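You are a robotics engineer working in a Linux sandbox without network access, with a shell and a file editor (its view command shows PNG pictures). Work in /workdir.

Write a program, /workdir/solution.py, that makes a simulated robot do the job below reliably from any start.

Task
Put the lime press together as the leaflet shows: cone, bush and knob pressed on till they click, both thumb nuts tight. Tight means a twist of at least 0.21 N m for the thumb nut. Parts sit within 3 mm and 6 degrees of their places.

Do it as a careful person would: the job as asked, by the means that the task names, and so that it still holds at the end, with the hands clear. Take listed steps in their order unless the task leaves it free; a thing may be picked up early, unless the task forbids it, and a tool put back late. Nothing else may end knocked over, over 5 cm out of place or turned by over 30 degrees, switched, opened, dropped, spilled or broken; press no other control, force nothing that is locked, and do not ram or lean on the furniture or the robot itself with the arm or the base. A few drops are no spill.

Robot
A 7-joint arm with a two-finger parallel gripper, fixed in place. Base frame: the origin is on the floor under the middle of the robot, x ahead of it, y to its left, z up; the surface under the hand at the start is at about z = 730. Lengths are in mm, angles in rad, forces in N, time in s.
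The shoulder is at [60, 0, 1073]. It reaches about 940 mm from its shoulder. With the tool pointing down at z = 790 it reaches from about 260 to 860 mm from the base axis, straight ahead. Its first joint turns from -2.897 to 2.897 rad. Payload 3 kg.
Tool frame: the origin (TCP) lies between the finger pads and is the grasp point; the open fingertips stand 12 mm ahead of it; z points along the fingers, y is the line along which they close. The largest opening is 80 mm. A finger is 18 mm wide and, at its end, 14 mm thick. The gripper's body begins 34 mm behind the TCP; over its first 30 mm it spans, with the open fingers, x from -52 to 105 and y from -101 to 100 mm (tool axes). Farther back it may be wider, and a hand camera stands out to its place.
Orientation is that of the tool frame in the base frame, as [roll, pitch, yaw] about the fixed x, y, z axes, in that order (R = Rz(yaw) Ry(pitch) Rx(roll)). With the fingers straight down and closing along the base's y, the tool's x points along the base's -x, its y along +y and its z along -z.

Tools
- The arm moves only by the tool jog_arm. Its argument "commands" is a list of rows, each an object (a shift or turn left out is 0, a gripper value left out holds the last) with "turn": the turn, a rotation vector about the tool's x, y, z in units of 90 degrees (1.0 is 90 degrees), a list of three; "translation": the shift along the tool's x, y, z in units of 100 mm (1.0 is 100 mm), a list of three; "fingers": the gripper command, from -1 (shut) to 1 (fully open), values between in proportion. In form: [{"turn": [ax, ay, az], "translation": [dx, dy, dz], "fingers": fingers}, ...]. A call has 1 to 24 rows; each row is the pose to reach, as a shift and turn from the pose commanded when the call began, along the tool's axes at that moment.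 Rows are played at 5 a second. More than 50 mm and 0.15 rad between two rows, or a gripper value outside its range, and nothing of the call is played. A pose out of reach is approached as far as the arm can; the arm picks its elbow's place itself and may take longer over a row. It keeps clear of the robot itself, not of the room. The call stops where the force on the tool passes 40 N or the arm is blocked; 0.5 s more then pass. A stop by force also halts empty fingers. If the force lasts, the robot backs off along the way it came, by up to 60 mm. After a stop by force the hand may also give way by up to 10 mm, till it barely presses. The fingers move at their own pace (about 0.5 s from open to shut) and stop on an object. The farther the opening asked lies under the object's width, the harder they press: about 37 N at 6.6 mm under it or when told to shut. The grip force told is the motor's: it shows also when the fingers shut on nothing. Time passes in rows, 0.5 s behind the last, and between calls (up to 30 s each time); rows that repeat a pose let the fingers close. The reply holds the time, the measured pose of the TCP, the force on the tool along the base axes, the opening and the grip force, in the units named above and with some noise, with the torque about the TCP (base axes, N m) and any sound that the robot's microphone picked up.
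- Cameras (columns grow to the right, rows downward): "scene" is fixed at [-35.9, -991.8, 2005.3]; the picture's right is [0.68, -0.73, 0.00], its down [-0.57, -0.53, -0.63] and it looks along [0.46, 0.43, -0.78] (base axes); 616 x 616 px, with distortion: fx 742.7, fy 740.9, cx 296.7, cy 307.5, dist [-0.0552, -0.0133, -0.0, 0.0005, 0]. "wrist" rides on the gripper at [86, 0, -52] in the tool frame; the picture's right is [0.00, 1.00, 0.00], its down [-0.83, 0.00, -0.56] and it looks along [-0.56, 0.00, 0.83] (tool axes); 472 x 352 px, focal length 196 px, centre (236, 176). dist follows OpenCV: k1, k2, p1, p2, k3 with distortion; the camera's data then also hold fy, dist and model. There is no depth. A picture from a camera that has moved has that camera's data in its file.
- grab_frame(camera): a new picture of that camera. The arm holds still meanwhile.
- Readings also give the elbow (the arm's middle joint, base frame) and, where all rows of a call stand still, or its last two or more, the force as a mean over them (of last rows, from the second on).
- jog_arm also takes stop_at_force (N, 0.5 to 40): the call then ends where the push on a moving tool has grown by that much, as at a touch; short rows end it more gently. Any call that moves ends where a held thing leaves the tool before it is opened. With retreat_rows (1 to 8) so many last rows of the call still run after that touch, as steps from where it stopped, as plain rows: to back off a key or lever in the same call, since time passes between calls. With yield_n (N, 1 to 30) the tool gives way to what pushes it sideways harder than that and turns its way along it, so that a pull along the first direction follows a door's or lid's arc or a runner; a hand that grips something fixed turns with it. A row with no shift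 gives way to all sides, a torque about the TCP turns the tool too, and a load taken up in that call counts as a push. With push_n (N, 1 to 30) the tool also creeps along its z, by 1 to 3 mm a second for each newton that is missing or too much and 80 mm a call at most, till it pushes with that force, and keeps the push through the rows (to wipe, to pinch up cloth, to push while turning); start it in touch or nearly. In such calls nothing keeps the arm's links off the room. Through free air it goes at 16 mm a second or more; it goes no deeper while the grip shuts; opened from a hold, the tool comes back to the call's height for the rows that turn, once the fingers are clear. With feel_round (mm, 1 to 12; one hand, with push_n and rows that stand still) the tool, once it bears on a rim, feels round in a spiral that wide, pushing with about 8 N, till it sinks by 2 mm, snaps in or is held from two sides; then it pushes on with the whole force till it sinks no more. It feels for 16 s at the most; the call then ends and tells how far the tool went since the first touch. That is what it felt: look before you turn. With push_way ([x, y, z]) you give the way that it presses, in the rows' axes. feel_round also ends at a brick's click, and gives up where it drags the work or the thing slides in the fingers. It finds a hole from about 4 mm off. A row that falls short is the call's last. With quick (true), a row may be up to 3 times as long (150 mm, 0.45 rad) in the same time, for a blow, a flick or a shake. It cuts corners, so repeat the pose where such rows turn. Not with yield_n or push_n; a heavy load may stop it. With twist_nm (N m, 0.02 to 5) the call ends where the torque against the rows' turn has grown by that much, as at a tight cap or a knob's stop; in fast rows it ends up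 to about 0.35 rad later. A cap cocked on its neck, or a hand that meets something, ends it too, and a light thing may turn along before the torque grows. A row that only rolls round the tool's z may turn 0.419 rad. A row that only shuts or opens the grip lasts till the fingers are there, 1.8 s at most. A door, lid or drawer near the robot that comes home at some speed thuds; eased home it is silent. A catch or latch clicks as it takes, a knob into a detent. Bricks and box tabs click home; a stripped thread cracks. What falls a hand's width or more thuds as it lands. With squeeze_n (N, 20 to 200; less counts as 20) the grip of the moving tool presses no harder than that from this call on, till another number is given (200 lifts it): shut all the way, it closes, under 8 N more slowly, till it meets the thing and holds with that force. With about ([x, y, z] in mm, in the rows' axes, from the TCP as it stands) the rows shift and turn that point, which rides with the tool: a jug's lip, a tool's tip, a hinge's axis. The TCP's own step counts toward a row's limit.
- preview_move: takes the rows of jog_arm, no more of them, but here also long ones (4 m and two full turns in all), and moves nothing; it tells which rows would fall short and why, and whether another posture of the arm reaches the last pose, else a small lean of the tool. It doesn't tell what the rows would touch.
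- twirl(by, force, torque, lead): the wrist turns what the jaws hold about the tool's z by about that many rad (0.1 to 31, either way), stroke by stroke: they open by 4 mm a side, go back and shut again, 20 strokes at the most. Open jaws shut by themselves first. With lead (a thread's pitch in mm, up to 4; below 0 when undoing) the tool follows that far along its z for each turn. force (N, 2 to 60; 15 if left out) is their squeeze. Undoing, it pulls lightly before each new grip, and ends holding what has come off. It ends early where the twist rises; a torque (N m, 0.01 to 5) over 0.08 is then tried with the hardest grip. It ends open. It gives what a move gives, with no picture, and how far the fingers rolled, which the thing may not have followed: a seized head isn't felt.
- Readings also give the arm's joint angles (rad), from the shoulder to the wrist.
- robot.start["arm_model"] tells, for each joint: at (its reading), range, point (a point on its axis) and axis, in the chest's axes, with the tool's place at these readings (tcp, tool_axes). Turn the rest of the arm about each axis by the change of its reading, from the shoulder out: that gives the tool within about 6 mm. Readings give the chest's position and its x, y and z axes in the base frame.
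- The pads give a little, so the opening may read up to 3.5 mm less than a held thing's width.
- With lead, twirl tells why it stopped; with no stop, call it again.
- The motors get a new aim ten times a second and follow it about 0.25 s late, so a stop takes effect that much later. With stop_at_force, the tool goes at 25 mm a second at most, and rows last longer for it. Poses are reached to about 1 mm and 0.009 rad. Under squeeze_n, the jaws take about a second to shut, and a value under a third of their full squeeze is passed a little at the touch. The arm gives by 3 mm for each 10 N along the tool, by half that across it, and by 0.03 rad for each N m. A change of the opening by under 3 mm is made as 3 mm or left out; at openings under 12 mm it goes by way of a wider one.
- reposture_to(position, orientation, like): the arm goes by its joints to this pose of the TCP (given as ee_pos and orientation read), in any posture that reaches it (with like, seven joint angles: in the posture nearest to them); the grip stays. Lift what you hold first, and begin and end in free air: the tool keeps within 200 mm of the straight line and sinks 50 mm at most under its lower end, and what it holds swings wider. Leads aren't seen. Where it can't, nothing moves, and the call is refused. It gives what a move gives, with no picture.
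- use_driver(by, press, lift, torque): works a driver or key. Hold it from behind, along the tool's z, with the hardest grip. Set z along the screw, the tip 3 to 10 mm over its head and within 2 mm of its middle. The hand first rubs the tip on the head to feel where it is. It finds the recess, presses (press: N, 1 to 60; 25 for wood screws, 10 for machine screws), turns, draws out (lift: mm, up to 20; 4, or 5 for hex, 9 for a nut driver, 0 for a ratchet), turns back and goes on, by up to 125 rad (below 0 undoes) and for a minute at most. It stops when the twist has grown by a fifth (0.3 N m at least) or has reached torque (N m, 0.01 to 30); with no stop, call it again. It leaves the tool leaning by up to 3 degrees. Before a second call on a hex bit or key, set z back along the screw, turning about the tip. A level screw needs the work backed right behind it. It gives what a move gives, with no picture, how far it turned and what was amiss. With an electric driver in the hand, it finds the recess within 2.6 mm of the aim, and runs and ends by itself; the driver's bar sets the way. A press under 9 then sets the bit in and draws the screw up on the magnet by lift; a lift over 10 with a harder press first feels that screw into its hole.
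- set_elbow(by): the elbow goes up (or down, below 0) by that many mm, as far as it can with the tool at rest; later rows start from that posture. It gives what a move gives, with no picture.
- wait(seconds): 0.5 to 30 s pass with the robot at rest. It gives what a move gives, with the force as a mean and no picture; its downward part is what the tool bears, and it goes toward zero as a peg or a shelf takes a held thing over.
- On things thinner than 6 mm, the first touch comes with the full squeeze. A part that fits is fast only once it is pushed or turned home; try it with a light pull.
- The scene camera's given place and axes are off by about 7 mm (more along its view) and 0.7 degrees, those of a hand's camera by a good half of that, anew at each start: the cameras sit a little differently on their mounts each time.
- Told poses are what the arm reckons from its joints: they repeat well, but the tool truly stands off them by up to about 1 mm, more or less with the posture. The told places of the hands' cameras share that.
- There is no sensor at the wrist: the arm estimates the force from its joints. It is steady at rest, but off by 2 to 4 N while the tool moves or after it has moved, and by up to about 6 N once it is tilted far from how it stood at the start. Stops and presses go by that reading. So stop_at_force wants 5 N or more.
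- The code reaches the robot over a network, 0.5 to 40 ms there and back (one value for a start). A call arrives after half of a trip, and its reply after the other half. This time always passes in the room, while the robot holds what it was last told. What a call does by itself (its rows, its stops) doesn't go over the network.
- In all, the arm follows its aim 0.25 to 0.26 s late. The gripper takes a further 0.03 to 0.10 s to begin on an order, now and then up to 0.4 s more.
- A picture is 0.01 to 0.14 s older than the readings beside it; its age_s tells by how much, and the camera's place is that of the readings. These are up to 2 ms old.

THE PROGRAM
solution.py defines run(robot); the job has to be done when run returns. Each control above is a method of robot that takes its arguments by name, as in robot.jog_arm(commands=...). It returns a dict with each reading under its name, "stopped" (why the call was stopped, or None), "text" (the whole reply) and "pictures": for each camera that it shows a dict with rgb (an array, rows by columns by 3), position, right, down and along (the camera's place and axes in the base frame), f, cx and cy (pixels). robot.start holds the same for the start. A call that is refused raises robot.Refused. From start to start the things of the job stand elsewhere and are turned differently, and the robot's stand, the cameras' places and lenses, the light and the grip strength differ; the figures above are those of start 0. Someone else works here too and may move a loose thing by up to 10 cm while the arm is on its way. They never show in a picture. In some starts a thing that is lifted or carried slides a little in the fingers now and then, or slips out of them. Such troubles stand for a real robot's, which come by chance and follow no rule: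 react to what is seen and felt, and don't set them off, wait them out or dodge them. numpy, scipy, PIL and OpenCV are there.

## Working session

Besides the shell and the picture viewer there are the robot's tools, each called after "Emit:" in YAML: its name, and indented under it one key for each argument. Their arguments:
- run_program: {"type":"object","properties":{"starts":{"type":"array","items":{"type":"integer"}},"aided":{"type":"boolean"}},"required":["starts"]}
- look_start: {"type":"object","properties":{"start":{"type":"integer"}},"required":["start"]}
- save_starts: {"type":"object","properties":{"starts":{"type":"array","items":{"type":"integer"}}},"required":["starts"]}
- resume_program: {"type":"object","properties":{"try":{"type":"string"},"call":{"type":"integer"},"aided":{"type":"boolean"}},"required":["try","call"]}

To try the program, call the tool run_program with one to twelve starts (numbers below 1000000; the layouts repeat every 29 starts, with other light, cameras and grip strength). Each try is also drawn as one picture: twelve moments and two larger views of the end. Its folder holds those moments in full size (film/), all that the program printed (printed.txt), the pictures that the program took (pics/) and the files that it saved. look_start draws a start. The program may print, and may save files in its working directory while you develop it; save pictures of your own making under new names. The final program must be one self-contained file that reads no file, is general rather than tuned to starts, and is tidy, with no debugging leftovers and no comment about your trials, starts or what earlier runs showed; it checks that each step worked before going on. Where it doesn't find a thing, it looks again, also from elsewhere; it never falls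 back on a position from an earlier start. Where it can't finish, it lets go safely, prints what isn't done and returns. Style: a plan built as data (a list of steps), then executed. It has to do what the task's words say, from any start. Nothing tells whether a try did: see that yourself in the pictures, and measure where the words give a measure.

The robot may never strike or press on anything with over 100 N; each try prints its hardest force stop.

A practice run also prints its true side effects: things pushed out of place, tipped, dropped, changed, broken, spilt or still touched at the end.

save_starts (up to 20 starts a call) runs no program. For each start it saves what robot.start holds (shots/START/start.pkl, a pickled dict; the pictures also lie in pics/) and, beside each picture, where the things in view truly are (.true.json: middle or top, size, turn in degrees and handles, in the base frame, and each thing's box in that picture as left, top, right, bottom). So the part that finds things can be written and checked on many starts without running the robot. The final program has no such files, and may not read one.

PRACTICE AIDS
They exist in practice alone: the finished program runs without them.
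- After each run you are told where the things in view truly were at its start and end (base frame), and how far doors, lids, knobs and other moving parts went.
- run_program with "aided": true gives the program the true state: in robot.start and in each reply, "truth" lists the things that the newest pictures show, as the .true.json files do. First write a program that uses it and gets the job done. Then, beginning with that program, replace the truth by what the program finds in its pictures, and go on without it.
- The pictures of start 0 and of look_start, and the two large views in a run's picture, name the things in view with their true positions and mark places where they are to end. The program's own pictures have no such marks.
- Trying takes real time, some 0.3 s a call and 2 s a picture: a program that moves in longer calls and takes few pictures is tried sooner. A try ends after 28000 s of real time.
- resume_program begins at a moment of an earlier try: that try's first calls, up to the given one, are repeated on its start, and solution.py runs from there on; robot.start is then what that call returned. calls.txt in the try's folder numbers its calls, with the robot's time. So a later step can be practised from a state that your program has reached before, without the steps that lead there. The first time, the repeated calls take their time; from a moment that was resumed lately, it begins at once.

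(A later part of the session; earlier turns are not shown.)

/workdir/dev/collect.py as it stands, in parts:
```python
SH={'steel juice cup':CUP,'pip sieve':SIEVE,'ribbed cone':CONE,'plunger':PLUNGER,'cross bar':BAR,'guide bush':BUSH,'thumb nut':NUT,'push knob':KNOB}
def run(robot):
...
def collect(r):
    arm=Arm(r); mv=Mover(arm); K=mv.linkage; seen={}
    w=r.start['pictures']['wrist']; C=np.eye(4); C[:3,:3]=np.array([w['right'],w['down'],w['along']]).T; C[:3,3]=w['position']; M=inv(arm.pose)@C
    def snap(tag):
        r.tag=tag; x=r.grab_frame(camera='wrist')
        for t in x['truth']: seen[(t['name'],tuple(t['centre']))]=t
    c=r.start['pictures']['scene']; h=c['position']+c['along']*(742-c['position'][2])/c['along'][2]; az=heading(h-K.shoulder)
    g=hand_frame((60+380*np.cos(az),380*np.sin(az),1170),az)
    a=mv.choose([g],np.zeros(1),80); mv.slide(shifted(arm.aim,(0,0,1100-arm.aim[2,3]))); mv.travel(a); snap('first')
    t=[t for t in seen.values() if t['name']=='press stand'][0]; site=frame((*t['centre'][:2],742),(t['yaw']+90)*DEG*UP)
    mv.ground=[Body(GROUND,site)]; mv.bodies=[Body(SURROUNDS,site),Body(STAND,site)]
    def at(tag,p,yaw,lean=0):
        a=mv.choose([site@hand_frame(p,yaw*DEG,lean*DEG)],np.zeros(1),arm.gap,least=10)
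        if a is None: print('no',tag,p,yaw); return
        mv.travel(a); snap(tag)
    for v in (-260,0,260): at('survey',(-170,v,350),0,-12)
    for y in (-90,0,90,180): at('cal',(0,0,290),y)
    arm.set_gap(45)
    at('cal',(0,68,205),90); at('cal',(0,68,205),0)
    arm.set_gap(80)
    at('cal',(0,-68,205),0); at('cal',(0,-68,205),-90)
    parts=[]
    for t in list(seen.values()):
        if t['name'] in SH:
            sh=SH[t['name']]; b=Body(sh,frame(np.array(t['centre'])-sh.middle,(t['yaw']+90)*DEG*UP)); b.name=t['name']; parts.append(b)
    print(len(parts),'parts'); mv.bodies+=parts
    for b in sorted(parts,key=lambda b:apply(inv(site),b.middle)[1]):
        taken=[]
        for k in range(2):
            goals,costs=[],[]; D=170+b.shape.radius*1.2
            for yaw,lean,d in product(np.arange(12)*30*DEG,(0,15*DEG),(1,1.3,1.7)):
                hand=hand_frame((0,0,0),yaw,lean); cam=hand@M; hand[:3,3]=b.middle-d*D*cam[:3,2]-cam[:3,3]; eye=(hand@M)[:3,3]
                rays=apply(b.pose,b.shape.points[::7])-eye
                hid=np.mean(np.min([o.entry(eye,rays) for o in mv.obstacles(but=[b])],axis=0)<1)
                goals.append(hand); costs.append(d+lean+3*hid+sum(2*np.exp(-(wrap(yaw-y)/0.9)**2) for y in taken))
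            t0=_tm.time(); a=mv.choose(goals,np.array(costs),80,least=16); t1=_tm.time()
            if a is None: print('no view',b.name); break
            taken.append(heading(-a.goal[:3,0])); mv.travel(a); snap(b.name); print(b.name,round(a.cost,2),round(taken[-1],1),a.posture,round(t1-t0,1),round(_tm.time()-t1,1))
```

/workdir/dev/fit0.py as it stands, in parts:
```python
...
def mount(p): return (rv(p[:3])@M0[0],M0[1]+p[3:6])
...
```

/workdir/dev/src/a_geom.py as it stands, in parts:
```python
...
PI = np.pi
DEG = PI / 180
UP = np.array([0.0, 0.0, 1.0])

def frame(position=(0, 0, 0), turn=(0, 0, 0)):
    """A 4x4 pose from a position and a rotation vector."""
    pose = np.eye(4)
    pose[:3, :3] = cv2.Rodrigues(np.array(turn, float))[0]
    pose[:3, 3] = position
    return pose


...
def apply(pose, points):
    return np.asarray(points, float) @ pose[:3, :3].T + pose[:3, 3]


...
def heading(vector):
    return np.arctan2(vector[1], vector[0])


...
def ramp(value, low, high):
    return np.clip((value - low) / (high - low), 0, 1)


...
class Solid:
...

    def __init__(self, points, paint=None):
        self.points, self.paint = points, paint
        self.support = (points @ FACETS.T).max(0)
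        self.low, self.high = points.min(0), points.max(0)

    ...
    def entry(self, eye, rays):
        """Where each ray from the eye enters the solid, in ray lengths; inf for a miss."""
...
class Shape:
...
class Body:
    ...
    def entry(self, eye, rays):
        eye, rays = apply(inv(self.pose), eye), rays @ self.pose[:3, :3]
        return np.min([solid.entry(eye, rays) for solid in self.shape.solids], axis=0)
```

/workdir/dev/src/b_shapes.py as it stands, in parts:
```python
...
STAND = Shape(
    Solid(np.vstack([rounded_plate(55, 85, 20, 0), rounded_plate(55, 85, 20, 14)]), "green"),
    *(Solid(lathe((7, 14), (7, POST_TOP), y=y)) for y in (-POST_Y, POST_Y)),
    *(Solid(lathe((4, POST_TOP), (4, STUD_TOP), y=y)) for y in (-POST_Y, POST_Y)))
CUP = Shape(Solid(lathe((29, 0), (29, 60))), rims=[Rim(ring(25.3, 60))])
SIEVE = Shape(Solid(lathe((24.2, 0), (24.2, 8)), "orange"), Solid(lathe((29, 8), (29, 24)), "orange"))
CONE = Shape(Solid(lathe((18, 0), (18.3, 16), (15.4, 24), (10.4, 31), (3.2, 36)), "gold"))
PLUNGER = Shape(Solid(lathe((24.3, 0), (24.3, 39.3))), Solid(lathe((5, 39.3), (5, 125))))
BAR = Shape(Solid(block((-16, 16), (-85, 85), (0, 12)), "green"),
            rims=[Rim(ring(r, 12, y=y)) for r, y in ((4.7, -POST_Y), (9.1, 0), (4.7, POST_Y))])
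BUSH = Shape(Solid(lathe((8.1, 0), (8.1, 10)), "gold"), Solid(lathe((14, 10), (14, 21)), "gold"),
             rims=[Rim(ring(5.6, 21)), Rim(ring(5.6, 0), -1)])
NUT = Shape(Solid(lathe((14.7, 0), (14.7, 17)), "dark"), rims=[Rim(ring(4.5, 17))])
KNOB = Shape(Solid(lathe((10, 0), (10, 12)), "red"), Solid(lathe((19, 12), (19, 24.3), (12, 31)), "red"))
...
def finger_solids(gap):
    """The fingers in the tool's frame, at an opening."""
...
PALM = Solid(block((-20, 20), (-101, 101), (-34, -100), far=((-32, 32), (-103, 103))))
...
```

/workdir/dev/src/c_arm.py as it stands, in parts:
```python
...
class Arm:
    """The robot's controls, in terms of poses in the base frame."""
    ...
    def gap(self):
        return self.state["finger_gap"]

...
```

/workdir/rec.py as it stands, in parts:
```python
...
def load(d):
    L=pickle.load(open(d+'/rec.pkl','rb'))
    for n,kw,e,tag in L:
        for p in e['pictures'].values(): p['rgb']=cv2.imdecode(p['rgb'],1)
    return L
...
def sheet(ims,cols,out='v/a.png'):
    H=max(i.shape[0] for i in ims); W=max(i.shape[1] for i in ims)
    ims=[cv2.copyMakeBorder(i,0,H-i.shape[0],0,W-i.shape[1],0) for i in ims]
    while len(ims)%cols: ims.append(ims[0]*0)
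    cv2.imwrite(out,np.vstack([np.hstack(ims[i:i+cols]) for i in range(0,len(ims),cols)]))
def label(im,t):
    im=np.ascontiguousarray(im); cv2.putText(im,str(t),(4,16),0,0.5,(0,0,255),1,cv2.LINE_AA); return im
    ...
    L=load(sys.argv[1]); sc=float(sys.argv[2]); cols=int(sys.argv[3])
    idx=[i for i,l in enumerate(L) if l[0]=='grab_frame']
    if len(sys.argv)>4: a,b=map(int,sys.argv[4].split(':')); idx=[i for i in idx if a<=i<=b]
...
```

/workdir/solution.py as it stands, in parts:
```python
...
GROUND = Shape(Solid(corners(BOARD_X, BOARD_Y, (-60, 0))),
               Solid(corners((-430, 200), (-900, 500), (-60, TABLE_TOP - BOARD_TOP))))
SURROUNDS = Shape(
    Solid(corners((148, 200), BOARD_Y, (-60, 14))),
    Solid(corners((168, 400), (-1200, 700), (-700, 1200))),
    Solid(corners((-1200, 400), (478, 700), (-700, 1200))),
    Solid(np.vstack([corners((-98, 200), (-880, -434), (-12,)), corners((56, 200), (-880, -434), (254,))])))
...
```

View /workdir/v/a.png

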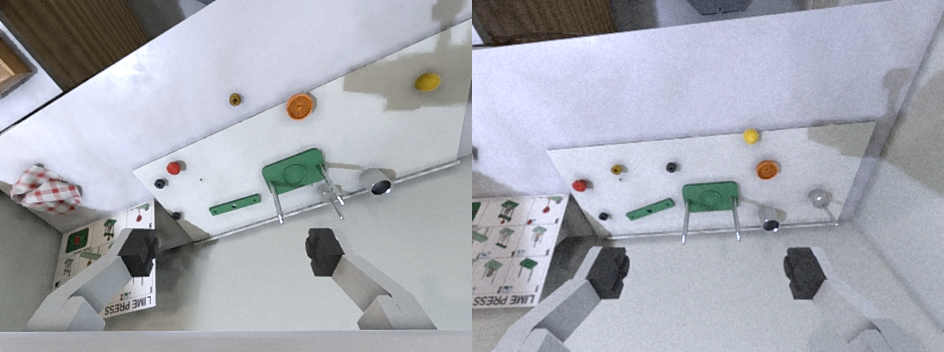

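```bash
cd /workdir && cat > dev/src/e_eye.py <<'EOF'
# ---------------------------------------------------------------- seeing

HUES = {"green": (140, 45), "gold": (48, 14), "orange": (24, 11), "red": (358, 14)}


def camera_frame(shot):
    pose = np.eye(4)
    pose[:3] = np.transpose([shot["right"], shot["down"], shot["along"], shot["position"]])
    return pose


def sample(image, pixels):
    """An image's values at an array (rows, columns, 2) of pixels."""
    pixels = pixels.astype(np.float32)
    return cv2.remap(image, pixels[..., 0], pixels[..., 1], cv2.INTER_LINEAR, borderMode=cv2.BORDER_REPLICATE)


@dataclass
class Outline:
    """Points on a body's visible edges: in its own frame, in the picture, and their outward normals."""
    points: np.ndarray
    pixels: np.ndarray
    normals: np.ndarray
    paints: np.ndarray


class Picture:
    """A picture of the hand camera, balanced so that the board is white."""

    def __init__(self, shot, eye, gap):
        self.eye, self.hand = eye, camera_frame(shot) @ inv(eye.told_mount)
        self.focal, self.centre = shot["f"], np.array([shot["cx"], shot["cy"]])
        self.size = np.array(shot["rgb"].shape[1::-1])
        self.fingers = Body(Shape(PALM, *finger_solids(gap)), self.hand)
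        rgb = shot["rgb"].astype(np.float32) + 1
        light = rgb.mean(2)
        bright = light >= np.median(light)
        cast = np.median(rgb[bright] / light[bright, None], axis=0)
        self.colour = (rgb / cast / np.percentile(light, 85)).astype(np.float32)
        self.smooth = cv2.GaussianBlur(self.colour, (0, 0), 0.7)
        self.slopes = np.gradient(self.smooth, axis=(1, 0))
        self.grain = float(np.median(np.sqrt(np.square(self.slopes[0]).mean(2))))

    @property
    def camera(self):
        return self.hand @ self.eye.mount

    def pixels(self, seen):
        """Pixels of points given in the camera's frame."""
        return seen[..., :2] / np.maximum(seen[..., 2:], 1) * self.focal + self.centre

    def project(self, points):
        return self.pixels(apply(inv(self.camera), points))

    def rays(self, pixels):
        return np.c_[(pixels - self.centre) / self.focal, np.ones(len(pixels))] @ self.camera[:3, :3].T

    def inside(self, pixels, border=3):
        return ((pixels > border) & (pixels < self.size - 1 - border)).all(-1)

    def depths(self, pixels, bodies):
        """How deep in the picture the nearest of the bodies lies at each pixel."""
        eye, rays = self.camera[:3, 3], self.rays(pixels)
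        return np.min([body.entry(eye, rays) for body in bodies], axis=0)

    def silhouette(self, bodies, grow=2):
        mask = np.zeros(self.size[::-1], np.uint8)
        for body in bodies:
            for solid in body.shape.solids:
                seen = apply(inv(self.camera) @ body.pose, solid.points)
                if (seen[:, 2] > 5).any():
                    hull = cv2.convexHull(self.pixels(seen[seen[:, 2] > 5]).round().astype(np.int32))
                    cv2.fillConvexPoly(mask, hull, 1)
        return cv2.dilate(mask, np.ones((2 * grow + 1,) * 2, np.uint8)) > 0

    @cached_property
    def paints(self):
        """For each paint, how well each pixel matches it."""
        hue, saturation, value = cv2.split(cv2.cvtColor(self.smooth, cv2.COLOR_RGB2HSV))
        vivid = ramp(saturation * value / (value + 0.06), 0.2, 0.42)
        maps = {name: vivid * ramp(np.abs((hue - middle + 180) % 360 - 180), 1.3 * span, 0.8 * span)
                for name, (middle, span) in HUES.items()}
        maps["dark"] = ramp(value, 0.52, 0.34) * (1 - vivid)
        maps["steel"] = (1 - vivid) * ramp(value, 0.2, 0.34)
        return maps

    @cached_property
    def edge_maps(self):
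        """How clearly an edge passes each pixel, for eight directions of its normal."""
        across = [np.sqrt(np.square(np.cos(a) * self.slopes[0] + np.sin(a) * self.slopes[1]).mean(2))
                  for a in np.arange(8) * PI / 8]
        return np.array([ramp(across[i] - across[i - 4], self.grain, 2 * self.grain + 0.025) for i in range(8)])

    def edge_strength(self, pixels, normals):
        direction = np.round(heading(normals.T) * 8 / PI).astype(int) % 8
        column, row = np.moveaxis(np.clip(pixels.round().astype(int), 0, self.size - 1), -1, 0)
        return self.edge_maps[direction, row, column]

    def trace(self, seen, spacing):
        """Samples the hull of points in the camera's frame: the points, pixels and outward normals."""
        seen = seen[seen[:, 2] > 8]
        if len(seen) < 3:
            return np.zeros((0, 3)), np.zeros((0, 2)), np.zeros((0, 2))
        first = seen[cv2.convexHull(self.pixels(seen).astype(np.float32), returnPoints=False)[:, 0]]
        second = np.roll(first, -1, axis=0)
        sides = self.pixels(second) - self.pixels(first)
        lengths = norm(sides, axis=1) + 1e-9
        ends = np.cumsum(lengths)
        marks = np.arange(spacing / 2, ends[-1], spacing)
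        side = np.searchsorted(ends, marks)
        first, second = first[side], second[side]
        part = (1 - (ends[side] - marks) / lengths[side])[:, None]
        part = part * first[:, 2:] / (part * first[:, 2:] + (1 - part) * second[:, 2:])
        points = first + part * (second - first)
        pixels, normals = self.pixels(points), sides[side, ::-1] * (1, -1) / lengths[side, None]
        keep = self.inside(pixels)
        return points[keep], pixels[keep], normals[keep]

    def outline(self, body, others=None, spacing=2.0):
        """The body's edges that neither itself nor, if given, the fingers and the others hide."""
        relative = inv(self.camera) @ body.pose
        eye = inv(relative)[:3, 3]
        rims = [rim for rim in body.shape.rims if rim.facing * (eye[2] - rim.points[0, 2]) > 0.2 * norm(eye)]
        pieces = []
        for piece in (*body.shape.solids, *rims):
            seen, pixels, normals = self.trace(apply(relative, piece.points), spacing)
            rays = self.rays(pixels + 2 * normals) @ body.pose[:3, :3]
            keep = np.ones(len(seen), bool)
            for solid in body.shape.solids:
                if solid is not piece:
                    keep &= solid.entry(eye, rays) >= (np.inf if solid.paint == piece.paint else seen[:, 2] - 6)
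            pieces.append((seen[keep], pixels[keep], normals[keep], np.full(keep.sum(), piece.paint, object)))
        seen, pixels, normals, paints = (np.concatenate(column) for column in zip(*pieces))
        keep = np.ones(len(seen), bool)
        if others is not None:
            for offset in (-1.5, 2.5):
                keep &= self.depths(pixels + offset * normals, [self.fingers, *others]) > seen[:, 2] - 1
        return Outline(apply(inv(relative), seen[keep]), pixels[keep], normals[keep], paints[keep])

    def find_edges(self, outline, reach):
        """Looks along the outline's normals: the likeliest edge pixel on each, and its quality."""
        steps = np.arange(-reach - 2, reach + 2.1, 0.5)
        lines = outline.pixels[:, None] + steps[:, None] * outline.normals[:, None]
        along = outline.normals[:, None, ::-1] * (1, -1)
        values = np.mean([sample(self.colour, lines + side * along) for side in (-0.8, 0, 0.8)], axis=0)
        slope = np.sqrt(np.square(values[:, 3:-1] + values[:, 4:] - values[:, 1:-3] - values[:, :-4]).mean(2)) / 3
        before, peak, after = slope[:, 1:-3], slope[:, 2:-2], slope[:, 3:-1]
        quality = ramp(peak, self.grain, 2 * self.grain + 0.04) * (peak >= before) * (peak >= after)
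        for paint in set(outline.paints) - {"steel"}:
            rows = outline.paints == paint
            inner = -4 * values[rows].mean(2) if paint == "hole" else sample(self.paints[paint], lines[rows])
            quality[rows] *= ramp(inner[:, :-8] - inner[:, 8:], 0, 0.5)
        steps = steps[4:-4]
        best = np.arange(len(lines)), np.argmax(quality * peak ** 0.3 * np.exp(-0.5 * (steps / reach) ** 2), axis=1)
        before, peak, after = before[best], peak[best], after[best]
        fine = np.clip((before - after) / np.minimum(before - 2 * peak + after, -1e-6) / 4, -0.25, 0.25)
        return outline.pixels + (steps[best[1]] + fine)[:, None] * outline.normals, quality[best]


class Eye:
    """The hand camera: where it sits, and fitting bodies to its pictures."""

    def __init__(self, arm):
        self.arm = arm
        self.mount = self.told_mount = inv(arm.pose) @ camera_frame(arm.robot.start["pictures"]["wrist"])
        self.bleed = 0.25

    def snap(self):
        return Picture(self.arm.robot.grab_frame(camera="wrist")["pictures"]["wrist"], self, self.arm.gap)

    def fit(self, shape, place, spread, pictures, others, reaches=(6, 3, 2, 1.5), calibrate=False):
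        """The pose place(values) at which the shape's edges lie on those in the pictures.

        The values start at zero and are expected within the spread. With calibrate, the camera's
        mount and the bleeding of light across edges are fitted too.
        """
        count, base = len(spread), (self.mount, self.bleed)
        if calibrate:
            spread = (*spread, 5, 5, 5, 0.01, 0.01, 0.01, 0.3)
        spread, values = np.array(spread, float), np.zeros(len(spread))

        def optics(values):
            if not calibrate:
                return base
            return base[0] @ frame(values[-7:-4], values[-4:-1]), base[1] + values[-1]

        def misses(values):
            (mount, bleed), pose = optics(values), place(values[:count])
            return np.concatenate([
                ((picture.pixels(apply(inv(picture.hand @ mount) @ pose, outline.points)) - edges)
                 * outline.normals).sum(1) - bleed * np.where(outline.paints == "hole", 0, 1)
                for picture, outline, edges, _ in found])

        for reach in reaches:
            body = Body(shape, place(values[:count]))
            outlines = [(picture, picture.outline(body, others)) for picture in pictures]
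            found = [(picture, outline, *picture.find_edges(outline, reach))
                     for picture, outline in outlines if len(outline.points)]
            if not found:
                break
            quality = np.concatenate([item[3] for item in found])
            miss = misses(values)
            rates = np.transpose([(misses(values + 0.01 * step) - miss) / 0.01 for step in np.diag(spread)])
            step = np.zeros(len(values))
            for scale in (reach, reach / 2, reach / 4, reach / 4):
                weights = 3 * quality / (1 + ((miss + rates @ step) / scale) ** 2)
                step = -np.linalg.solve(rates.T * weights @ rates + np.eye(len(values)),
                                        rates.T @ (weights * miss) + values / spread)
            values = values + step * spread
            self.mount, self.bleed = optics(values)
        return place(values[:count])

    def likeness(self, body, pictures, others):
        """From 0 to 1, how well the pictures bear out the body: by its edges and by its paint."""
        edges, shared, covered = [], 0.0, 1e-6
        paint = body.shape.solids[0].paint
        for picture in pictures:
            outline = picture.outline(body, others)
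            if len(outline.points) < 8:
                continue
            found, quality = picture.find_edges(outline, 1.5)
            miss = ((outline.pixels - found) * outline.normals).sum(1) - self.bleed
            edges.append(quality * np.exp(-0.5 * (miss / 0.8) ** 2))
            painted = Body(Shape(*(s for s in body.shape.solids if s.paint == paint)), body.pose)
            extent = picture.project(apply(body.pose, painted.shape.points))
            low, high = extent.min(0), extent.max(0)
            low, high = low - 0.2 * (high - low), high + 0.2 * (high - low)
            grid = np.stack(np.meshgrid(*np.linspace(low, high, 22).T), axis=-1).reshape(-1, 2)
            grid = grid[picture.inside(grid)]
            if not len(grid):
                continue
            depth = picture.depths(grid, [painted])
            clear = picture.depths(grid, [picture.fingers, *others]) >= depth
            own, match = np.isfinite(depth)[clear], sample(picture.paints[paint], grid[:, None])[clear, 0]
            shared += match[own].sum()
            covered += own.sum() + (0 if paint == "steel" else match[~own].sum())
        if not edges:
            return 0.0
        return float(np.concatenate(edges).mean() * (shared / covered) ** 0.5)


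def lying(pose):
    """Places a body near a pose, shifted and turned on its support."""
    return lambda v: frame((v[0], v[1], 0)) @ pose @ frame(turn=v[2] * pose[2, :3])


EOF
python3 - <<'EOF'
import re
p='/workdir/dev/src/a_geom.py'; s=open(p).read()
s=s.replace('def __init__(self, points, paint=None):','def __init__(self, points, paint="steel"):')
open(p,'w').write(s)
EOF
cat > dev/lib.py <<'EOF'
import glob, sys, time, pickle
sys.path.insert(0,'/workdir')
for _f in sorted(glob.glob('/workdir/dev/src/*.py')): exec(compile(open(_f).read(),_f,'exec'))
from rec import load, br, sheet, label
np.set_printoptions(precision=2,suppress=True,linewidth=170)
SH={'steel juice cup':CUP,'pip sieve':SIEVE,'ribbed cone':CONE,'plunger':PLUNGER,'cross bar':BAR,'guide bush':BUSH,'thumb nut':NUT,'push knob':KNOB}
class FakeRobot:
    def __init__(s,start): s.start=start
def replay(d):
    L=load(d); arm=Arm(FakeRobot(L[0][2])); eye=Eye(arm); P=[]; gap=80
    for i,(n,kw,e,tag) in enumerate(L):
        gap=e.get('finger_gap',gap)
        if n=='grab_frame' and 'wrist' in e['pictures']:
            p=Picture(e['pictures']['wrist'],eye,gap); p.tag=tag; p.i=i; p.truth=e.get('truth'); p.gap=gap; P.append(p)
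    return L,eye,P
def draw(p,bodies,others=(),scale=2,size=None,at=None):
    im=np.clip(p.colour[:,:,::-1]*215,0,255).astype(np.uint8); im=cv2.resize(im,None,fx=scale,fy=scale,interpolation=cv2.INTER_CUBIC)
    for b in bodies:
        for q in (p.outline(b,[o for o in others if o is not b],spacing=3).pixels+0.5)*scale-0.5: cv2.circle(im,tuple((q*8).round().astype(int)),6,(255,0,255),-1,cv2.LINE_AA,3)
    if size: im=cv2.getRectSubPix(im,(size,size),tuple(map(float,np.clip(p.project(bodies[0].middle if at is None else at),0,p.size)*scale)))
    return im
EOF
cat > /tmp/t2.py <<'EOF'
exec(open('/workdir/dev/lib.py').read())
def green_patches(picture, z):
    xs=np.arange(-600,600,3.0); eye=picture.camera[:3,3]
    grid=np.stack([*np.meshgrid(xs+eye[0]+200*picture.camera[0,2],xs+eye[1]+200*picture.camera[1,2]),np.full((len(xs),)*2,z)],-1)
    px=picture.project(grid); m=(sample(picture.paints['green'],px)>0.5)&picture.inside(px)
    m=cv2.morphologyEx(m.astype(np.uint8),cv2.MORPH_CLOSE,np.ones((7,7),np.uint8))
    lab,n=ndimage.label(m); out=[]
    for k in range(1,n+1):
        pts=grid[lab==k][:,:2]
        if len(pts)*9>1500:
            c,(w,h),a=cv2.minAreaRect(pts.astype(np.float32)); out.append((c,min(w,h),max(w,h),a*DEG+(PI/2 if w>h else 0)))
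    return out
ims=[]
for s in (0,1):
    L,eye,P=replay(f'runs/015_start{s}'); p=P[0]; print('grain',p.grain)
    for c,w,h,a in green_patches(p,754):
        t=time.time(); T=eye.fit(STAND,lying(frame((*c,742),a*UP)),(15,15,.1),[p],[]); t=time.time()-t; b=Body(STAND,T); print(np.round(c),round(w),round(h),round(a,2),T[:3,3],heading(T[:3,0])/DEG,eye.likeness(b,[p],[]),t)
        if w>90 and h<200: ims.append(draw(p,[b],size=500,scale=3))
sheet(ims,3)
EOF
python3 /tmp/t2.py
```

```text
grain 0.004041903652250767
[ 712. -310.] 30 160 3.08 [ 703.93 -308.85  742.  ] -178.11529788092938 0.07786779604635051 0.015105962753295898
[ 673. -103.] 105 159 3.14 [ 676.   -103.36  742.  ] -179.7339255443157 0.6335509326949932 0.014131546020507812
grain 0.007135797757655382
[755. 325.] 27 162 1.11 [758.89 324.82 742.  ] 63.97340245838442 0.08079503906922575 0.014206171035766602
[590. 444.] 106 159 0.79 [593.18 447.33 742.  ] 44.50480279102329 0.683473107716154 0.013257503509521484
```

```bash
cd /workdir && python3 - <<'EOF'
s=open('dev/collect.py').read()
s=s.replace("""    t=[t for t in seen.values() if t['name']=='press stand'][0]; site=frame((*t['centre'][:2],742),(t['yaw']+90)*DEG*UP)
""","""    p=PICS[-1]; c=[]
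    for xy,w,h,a in green_patches(p,754):
        if np.cos(a-heading(np.array(xy)))<0: a+=PI
        T=eye.fit(STAND,lying(frame((*xy,742),a*UP)),(15,15,.1),[p],[]); c.append((eye.likeness(Body(STAND,T),[p],[]),T))
    c.sort(key=lambda x:-x[0]); site=c[0][1]; print('stand',[round(x[0],2) for x in c],site[:3,3])
""")
s=s.replace("""        r.tag=tag; x=r.grab_frame(camera='wrist')
        for t in x['truth']: seen""","""        r.tag=tag; PICS.append(eye.snap())
        for t in r.truth: seen""")
s=s.replace("seen={}","seen={}; eye=Eye(arm); PICS=[]")
s=s.replace("""    parts=[]
""","""    s0=site; site=eye.fit(STAND,lambda v:frame(v[:3])@s0@frame(turn=v[3]*UP),(10,10,1,.05),PICS,[],reaches=(10,6,4,3,2,1.5),calibrate=True); print('site',site[:3,3],heading(site[:3,0])/DEG,'mount',eye.mount[:3,3],eye.bleed)
    M=eye.mount; mv.ground=[Body(GROUND,site)]; mv.bodies=[Body(SURROUNDS,site),Body(STAND,site)]
    parts=[]
""")
s=s.replace("; print(b.name,round(a.cost,2),round(taken[-1],1),a.posture,round(t1-t0,1),round(_tm.time()-t1,1))","")
s+='''
def green_patches(picture, z):
    xs=np.arange(-600,600,3.0); eye=picture.camera[:3,3]
    grid=np.stack([*np.meshgrid(xs+eye[0]+200*picture.camera[0,2],xs+eye[1]+200*picture.camera[1,2]),np.full((len(xs),)*2,z)],-1)
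    px=picture.project(grid); m=(sample(picture.paints['green'],px)>0.5)&picture.inside(px)
    m=cv2.morphologyEx(m.astype(np.uint8),cv2.MORPH_CLOSE,np.ones((7,7),np.uint8))
    lab,n=ndimage.label(m); out=[]
    for k in range(1,n+1):
        pts=grid[lab==k][:,:2]
        if len(pts)*9>1500:
            c,(w,h),a=cv2.minAreaRect(pts.astype(np.float32)); out.append((c,min(w,h),max(w,h),a*DEG+(PI/2 if w>h else 0)))
    return out
'''
open('dev/collect.py','w').write(s)
EOF
cat dev/src/[a-e]_*.py dev/rec.py dev/collect.py > solution.py
```

```text
(no output)
```

Emit:
run_program:
  starts: [0,1,15]
  aided: true

```text
start 0: the program crashed; ended at 38 s after 28 calls; force stops 0; side effects: none; picture: runs/016_start0/film.png
truly, at the start (base frame, mm): steel juice cup middle [790.0, 101.0, 772.0], turned -76.0 degrees; pip sieve middle [501.0, -40.0, 754.0], turned -179.0 degrees; plunger middle [785.0, -29.0, 804.0], turned 93.0 degrees; cross bar middle [723.0, -309.0, 748.0], turned 86.0 degrees; ribbed cone middle [569.0, 231.0, 760.0], turned 178.0 degrees; guide bush middle [428.0, -171.0, 740.0], turned -152.0 degrees; thumb nut middle [549.0, -474.0, 750.0], turned -176.0 degrees; thumb nut middle [682.0, -506.0, 750.0], turned -124.0 degrees; push knob middle [518.0, -400.0, 757.0], turned -106.0 degrees
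truly, at the end (base frame, mm): steel juice cup middle [790.0, 101.0, 772.0], turned -76.0 degrees; pip sieve middle [501.0, -40.0, 754.0], turned -179.0 degrees; plunger middle [785.0, -29.0, 804.0], turned 93.0 degrees; cross bar middle [723.0, -309.0, 748.0], turned 86.0 degrees; guide bush middle [428.0, -171.0, 740.0], turned -152.0 degrees; thumb nut middle [549.0, -474.0, 750.0], turned -176.0 degrees; thumb nut middle [682.0, -506.0, 750.0], turned -124.0 degrees; push knob middle [518.0, -400.0, 757.0], turned -106.0 degrees; press leaflet middle [694.0, -752.0, 863.0], turned -90.0 degrees; press stand middle [682.0, -100.0, 829.0], turned -90.0 degrees; white board middle [662.0, -100.0, 742.0], turned -90.0 degrees
stand [0.63, 0.08] [ 676.   -103.36  742.  ]
site [682.17 -99.39 742.4 ] 0.056043591023868515 mount [ 84.29   2.26 -58.05] 0.3050571988987342
9 parts
Traceback (most recent call last):
  File "solution.py", line 748, in run
    try: collect(r)
         ~~~~~~~^^^
  File "solution.py", line 793, in collect
    taken.append(heading(-a.goal[:3,0])); mv.travel(a); snap(b.name)
                                                        ~~~~^^^^^^^^
  File "solution.py", line 754, in snap
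    r.tag=tag; PICS.append(eye.snap())
                           ^^^^^^^^
AttributeError: 'numpy.ndarray' object has no attribute 'snap'. Did you mean: 'shape'?

start 1: the program crashed; ended at 36 s after 28 calls; force stops 0; side effects: none; picture: runs/016_start1/film.png
truly, at the start (base frame, mm): steel juice cup middle [523.0, 636.0, 772.0], turned -64.0 degrees; pip sieve middle [407.0, 498.0, 754.0], turned -163.0 degrees; plunger middle [373.0, 697.0, 804.0], turned 172.0 degrees; cross bar middle [755.0, 328.0, 748.0], turned -26.0 degrees; ribbed cone middle [368.0, 395.0, 760.0], turned -153.0 degrees; guide bush middle [672.0, 176.0, 752.0], turned 149.0 degrees; thumb nut middle [572.0, 291.0, 750.0], turned -132.0 degrees; thumb nut middle [877.0, 223.0, 750.0], turned -86.0 degrees; push knob middle [790.0, 118.0, 757.0], turned 155.0 degrees; press stand middle [588.0, 447.0, 829.0], turned -45.0 degrees; white board middle [574.0, 433.0, 742.0], turned -45.0 degrees
truly, at the end (base frame, mm): steel juice cup middle [523.0, 636.0, 772.0], turned -64.0 degrees; pip sieve middle [407.0, 498.0, 754.0], turned -163.0 degrees; cross bar middle [755.0, 328.0, 748.0], turned -26.0 degrees; ribbed cone middle [368.0, 395.0, 760.0], turned -153.0 degrees; guide bush middle [672.0, 176.0, 752.0], turned 149.0 degrees; thumb nut middle [572.0, 291.0, 750.0], turned -132.0 degrees; thumb nut middle [877.0, 223.0, 750.0], turned -86.0 degrees; push knob middle [790.0, 118.0, 757.0], turned 155.0 degrees; press leaflet middle [1085.0, 14.0, 863.0], turned -46.0 degrees; press stand middle [588.0, 447.0, 829.0], turned -45.0 degrees; white board middle [574.0, 433.0, 742.0], turned -45.0 degrees; red checked towel middle [927.0, -256.0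, 751.0], its own corners [[857.0, -196.0, 731.0], [908.0, -334.0, 731.0], [995.0, -315.0, 741.0], [897.0, -185.0, 731.0]], 25% lying open
stand [0.68, 0.08] [593.18 447.33 742.  ]
site [588.77 447.29 739.08] 44.991542096778105 mount [ 88.06   0.59 -46.36] 0.34107919682660104
9 parts
Traceback (most recent call last):
  File "solution.py", line 748, in run
    try: collect(r)
         ~~~~~~~^^^
  File "solution.py", line 793, in collect
    taken.append(heading(-a.goal[:3,0])); mv.travel(a); snap(b.name)
                                                        ~~~~^^^^^^^^
  File "solution.py", line 754, in snap
    r.tag=tag; PICS.append(eye.snap())
                           ^^^^^^^^
AttributeError: 'numpy.ndarray' object has no attribute 'snap'. Did you mean: 'shape'?

start 15: the program crashed; ended at 38 s after 28 calls; force stops 0; side effects: none; picture: runs/016_start15/film.png
truly, at the start (base frame, mm): steel juice cup middle [785.0, 207.0, 772.0], turned 74.0 degrees; pip sieve middle [622.0, 152.0, 754.0], turned -15.0 degrees; plunger middle [710.0, 254.0, 804.0], turned 5.0 degrees; cross bar middle [774.0, -261.0, 748.0], turned 61.0 degrees; ribbed cone middle [554.0, 25.0, 760.0], turned -3.0 degrees; guide bush middle [584.0, -109.0, 752.0], turned -88.0 degrees; thumb nut middle [471.0, 153.0, 743.0], turned 103.0 degrees; thumb nut middle [675.0, -206.0, 750.0], turned 64.0 degrees; push knob middle [527.0, -362.0, 757.0], turned 124.0 degrees; press stand middle [682.0, 0.0, 829.0], turned -90.0 degrees; white board middle [662.0, 0.0, 742.0], turned -90.0 degrees
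truly, at the end (base frame, mm): steel juice cup middle [785.0, 207.0, 772.0], turned 74.0 degrees; pip sieve middle [622.0, 152.0, 754.0], turned -15.0 degrees; plunger middle [710.0, 254.0, 804.0], turned 5.0 degrees; cross bar middle [774.0, -261.0, 748.0], turned 61.0 degrees; ribbed cone middle [554.0, 25.0, 760.0], turned -3.0 degrees; guide bush middle [584.0, -109.0, 752.0], turned -88.0 degrees; thumb nut middle [471.0, 153.0, 743.0], turned 103.0 degrees; thumb nut middle [675.0, -206.0, 750.0], turned 64.0 degrees; push knob middle [527.0, -362.0, 757.0], turned 124.0 degrees; press leaflet middle [715.0, -655.0, 863.0], turned -90.0 degrees; press stand middle [682.0, 0.0, 829.0], turned -90.0 degrees; white board middle [662.0, 0.0, 742.0], turned -90.0 degrees; red checked towel middle [424.0, -737.0, 751.0], its own corners [[417.0, -645.0, 731.0], [355.0, -778.0, 731.0], [430.0, -826.0, 741.0], [454.0, -665.0, 731.0]], 25% lying open
stand [0.66, 0.07] [678.77  -4.17 742.  ]
site [682.12  -0.11 741.59] 0.003765175383385626 mount [ 83.95   2.3  -50.58] 0.36275374900723817
9 parts
Traceback (most recent call last):
  File "solution.py", line 748, in run
    try: collect(r)
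         ~~~~~~~^^^
  File "solution.py", line 793, in collect
    taken.append(heading(-a.goal[:3,0])); mv.travel(a); snap(b.name)
                                                        ~~~~^^^^^^^^
  File "solution.py", line 754, in snap
    r.tag=tag; PICS.append(eye.snap())
                           ^^^^^^^^
AttributeError: 'numpy.ndarray' object has no attribute 'snap'. Did you mean: 'shape'?
```

```bash
cd /workdir && sed -i 's/; eye=(hand@M)\[:3,3\]/; ey=(hand@M)[:3,3]/; s/b.shape.points\[::7\])-eye/b.shape.points[::7])-ey/; s/o.entry(eye,rays)/o.entry(ey,rays)/; s/(10,10,1,.05)/(10,10,.01,.05)/' dev/collect.py && cat dev/src/[a-e]_*.py dev/rec.py dev/collect.py > solution.py
```

```text
(no output)
```

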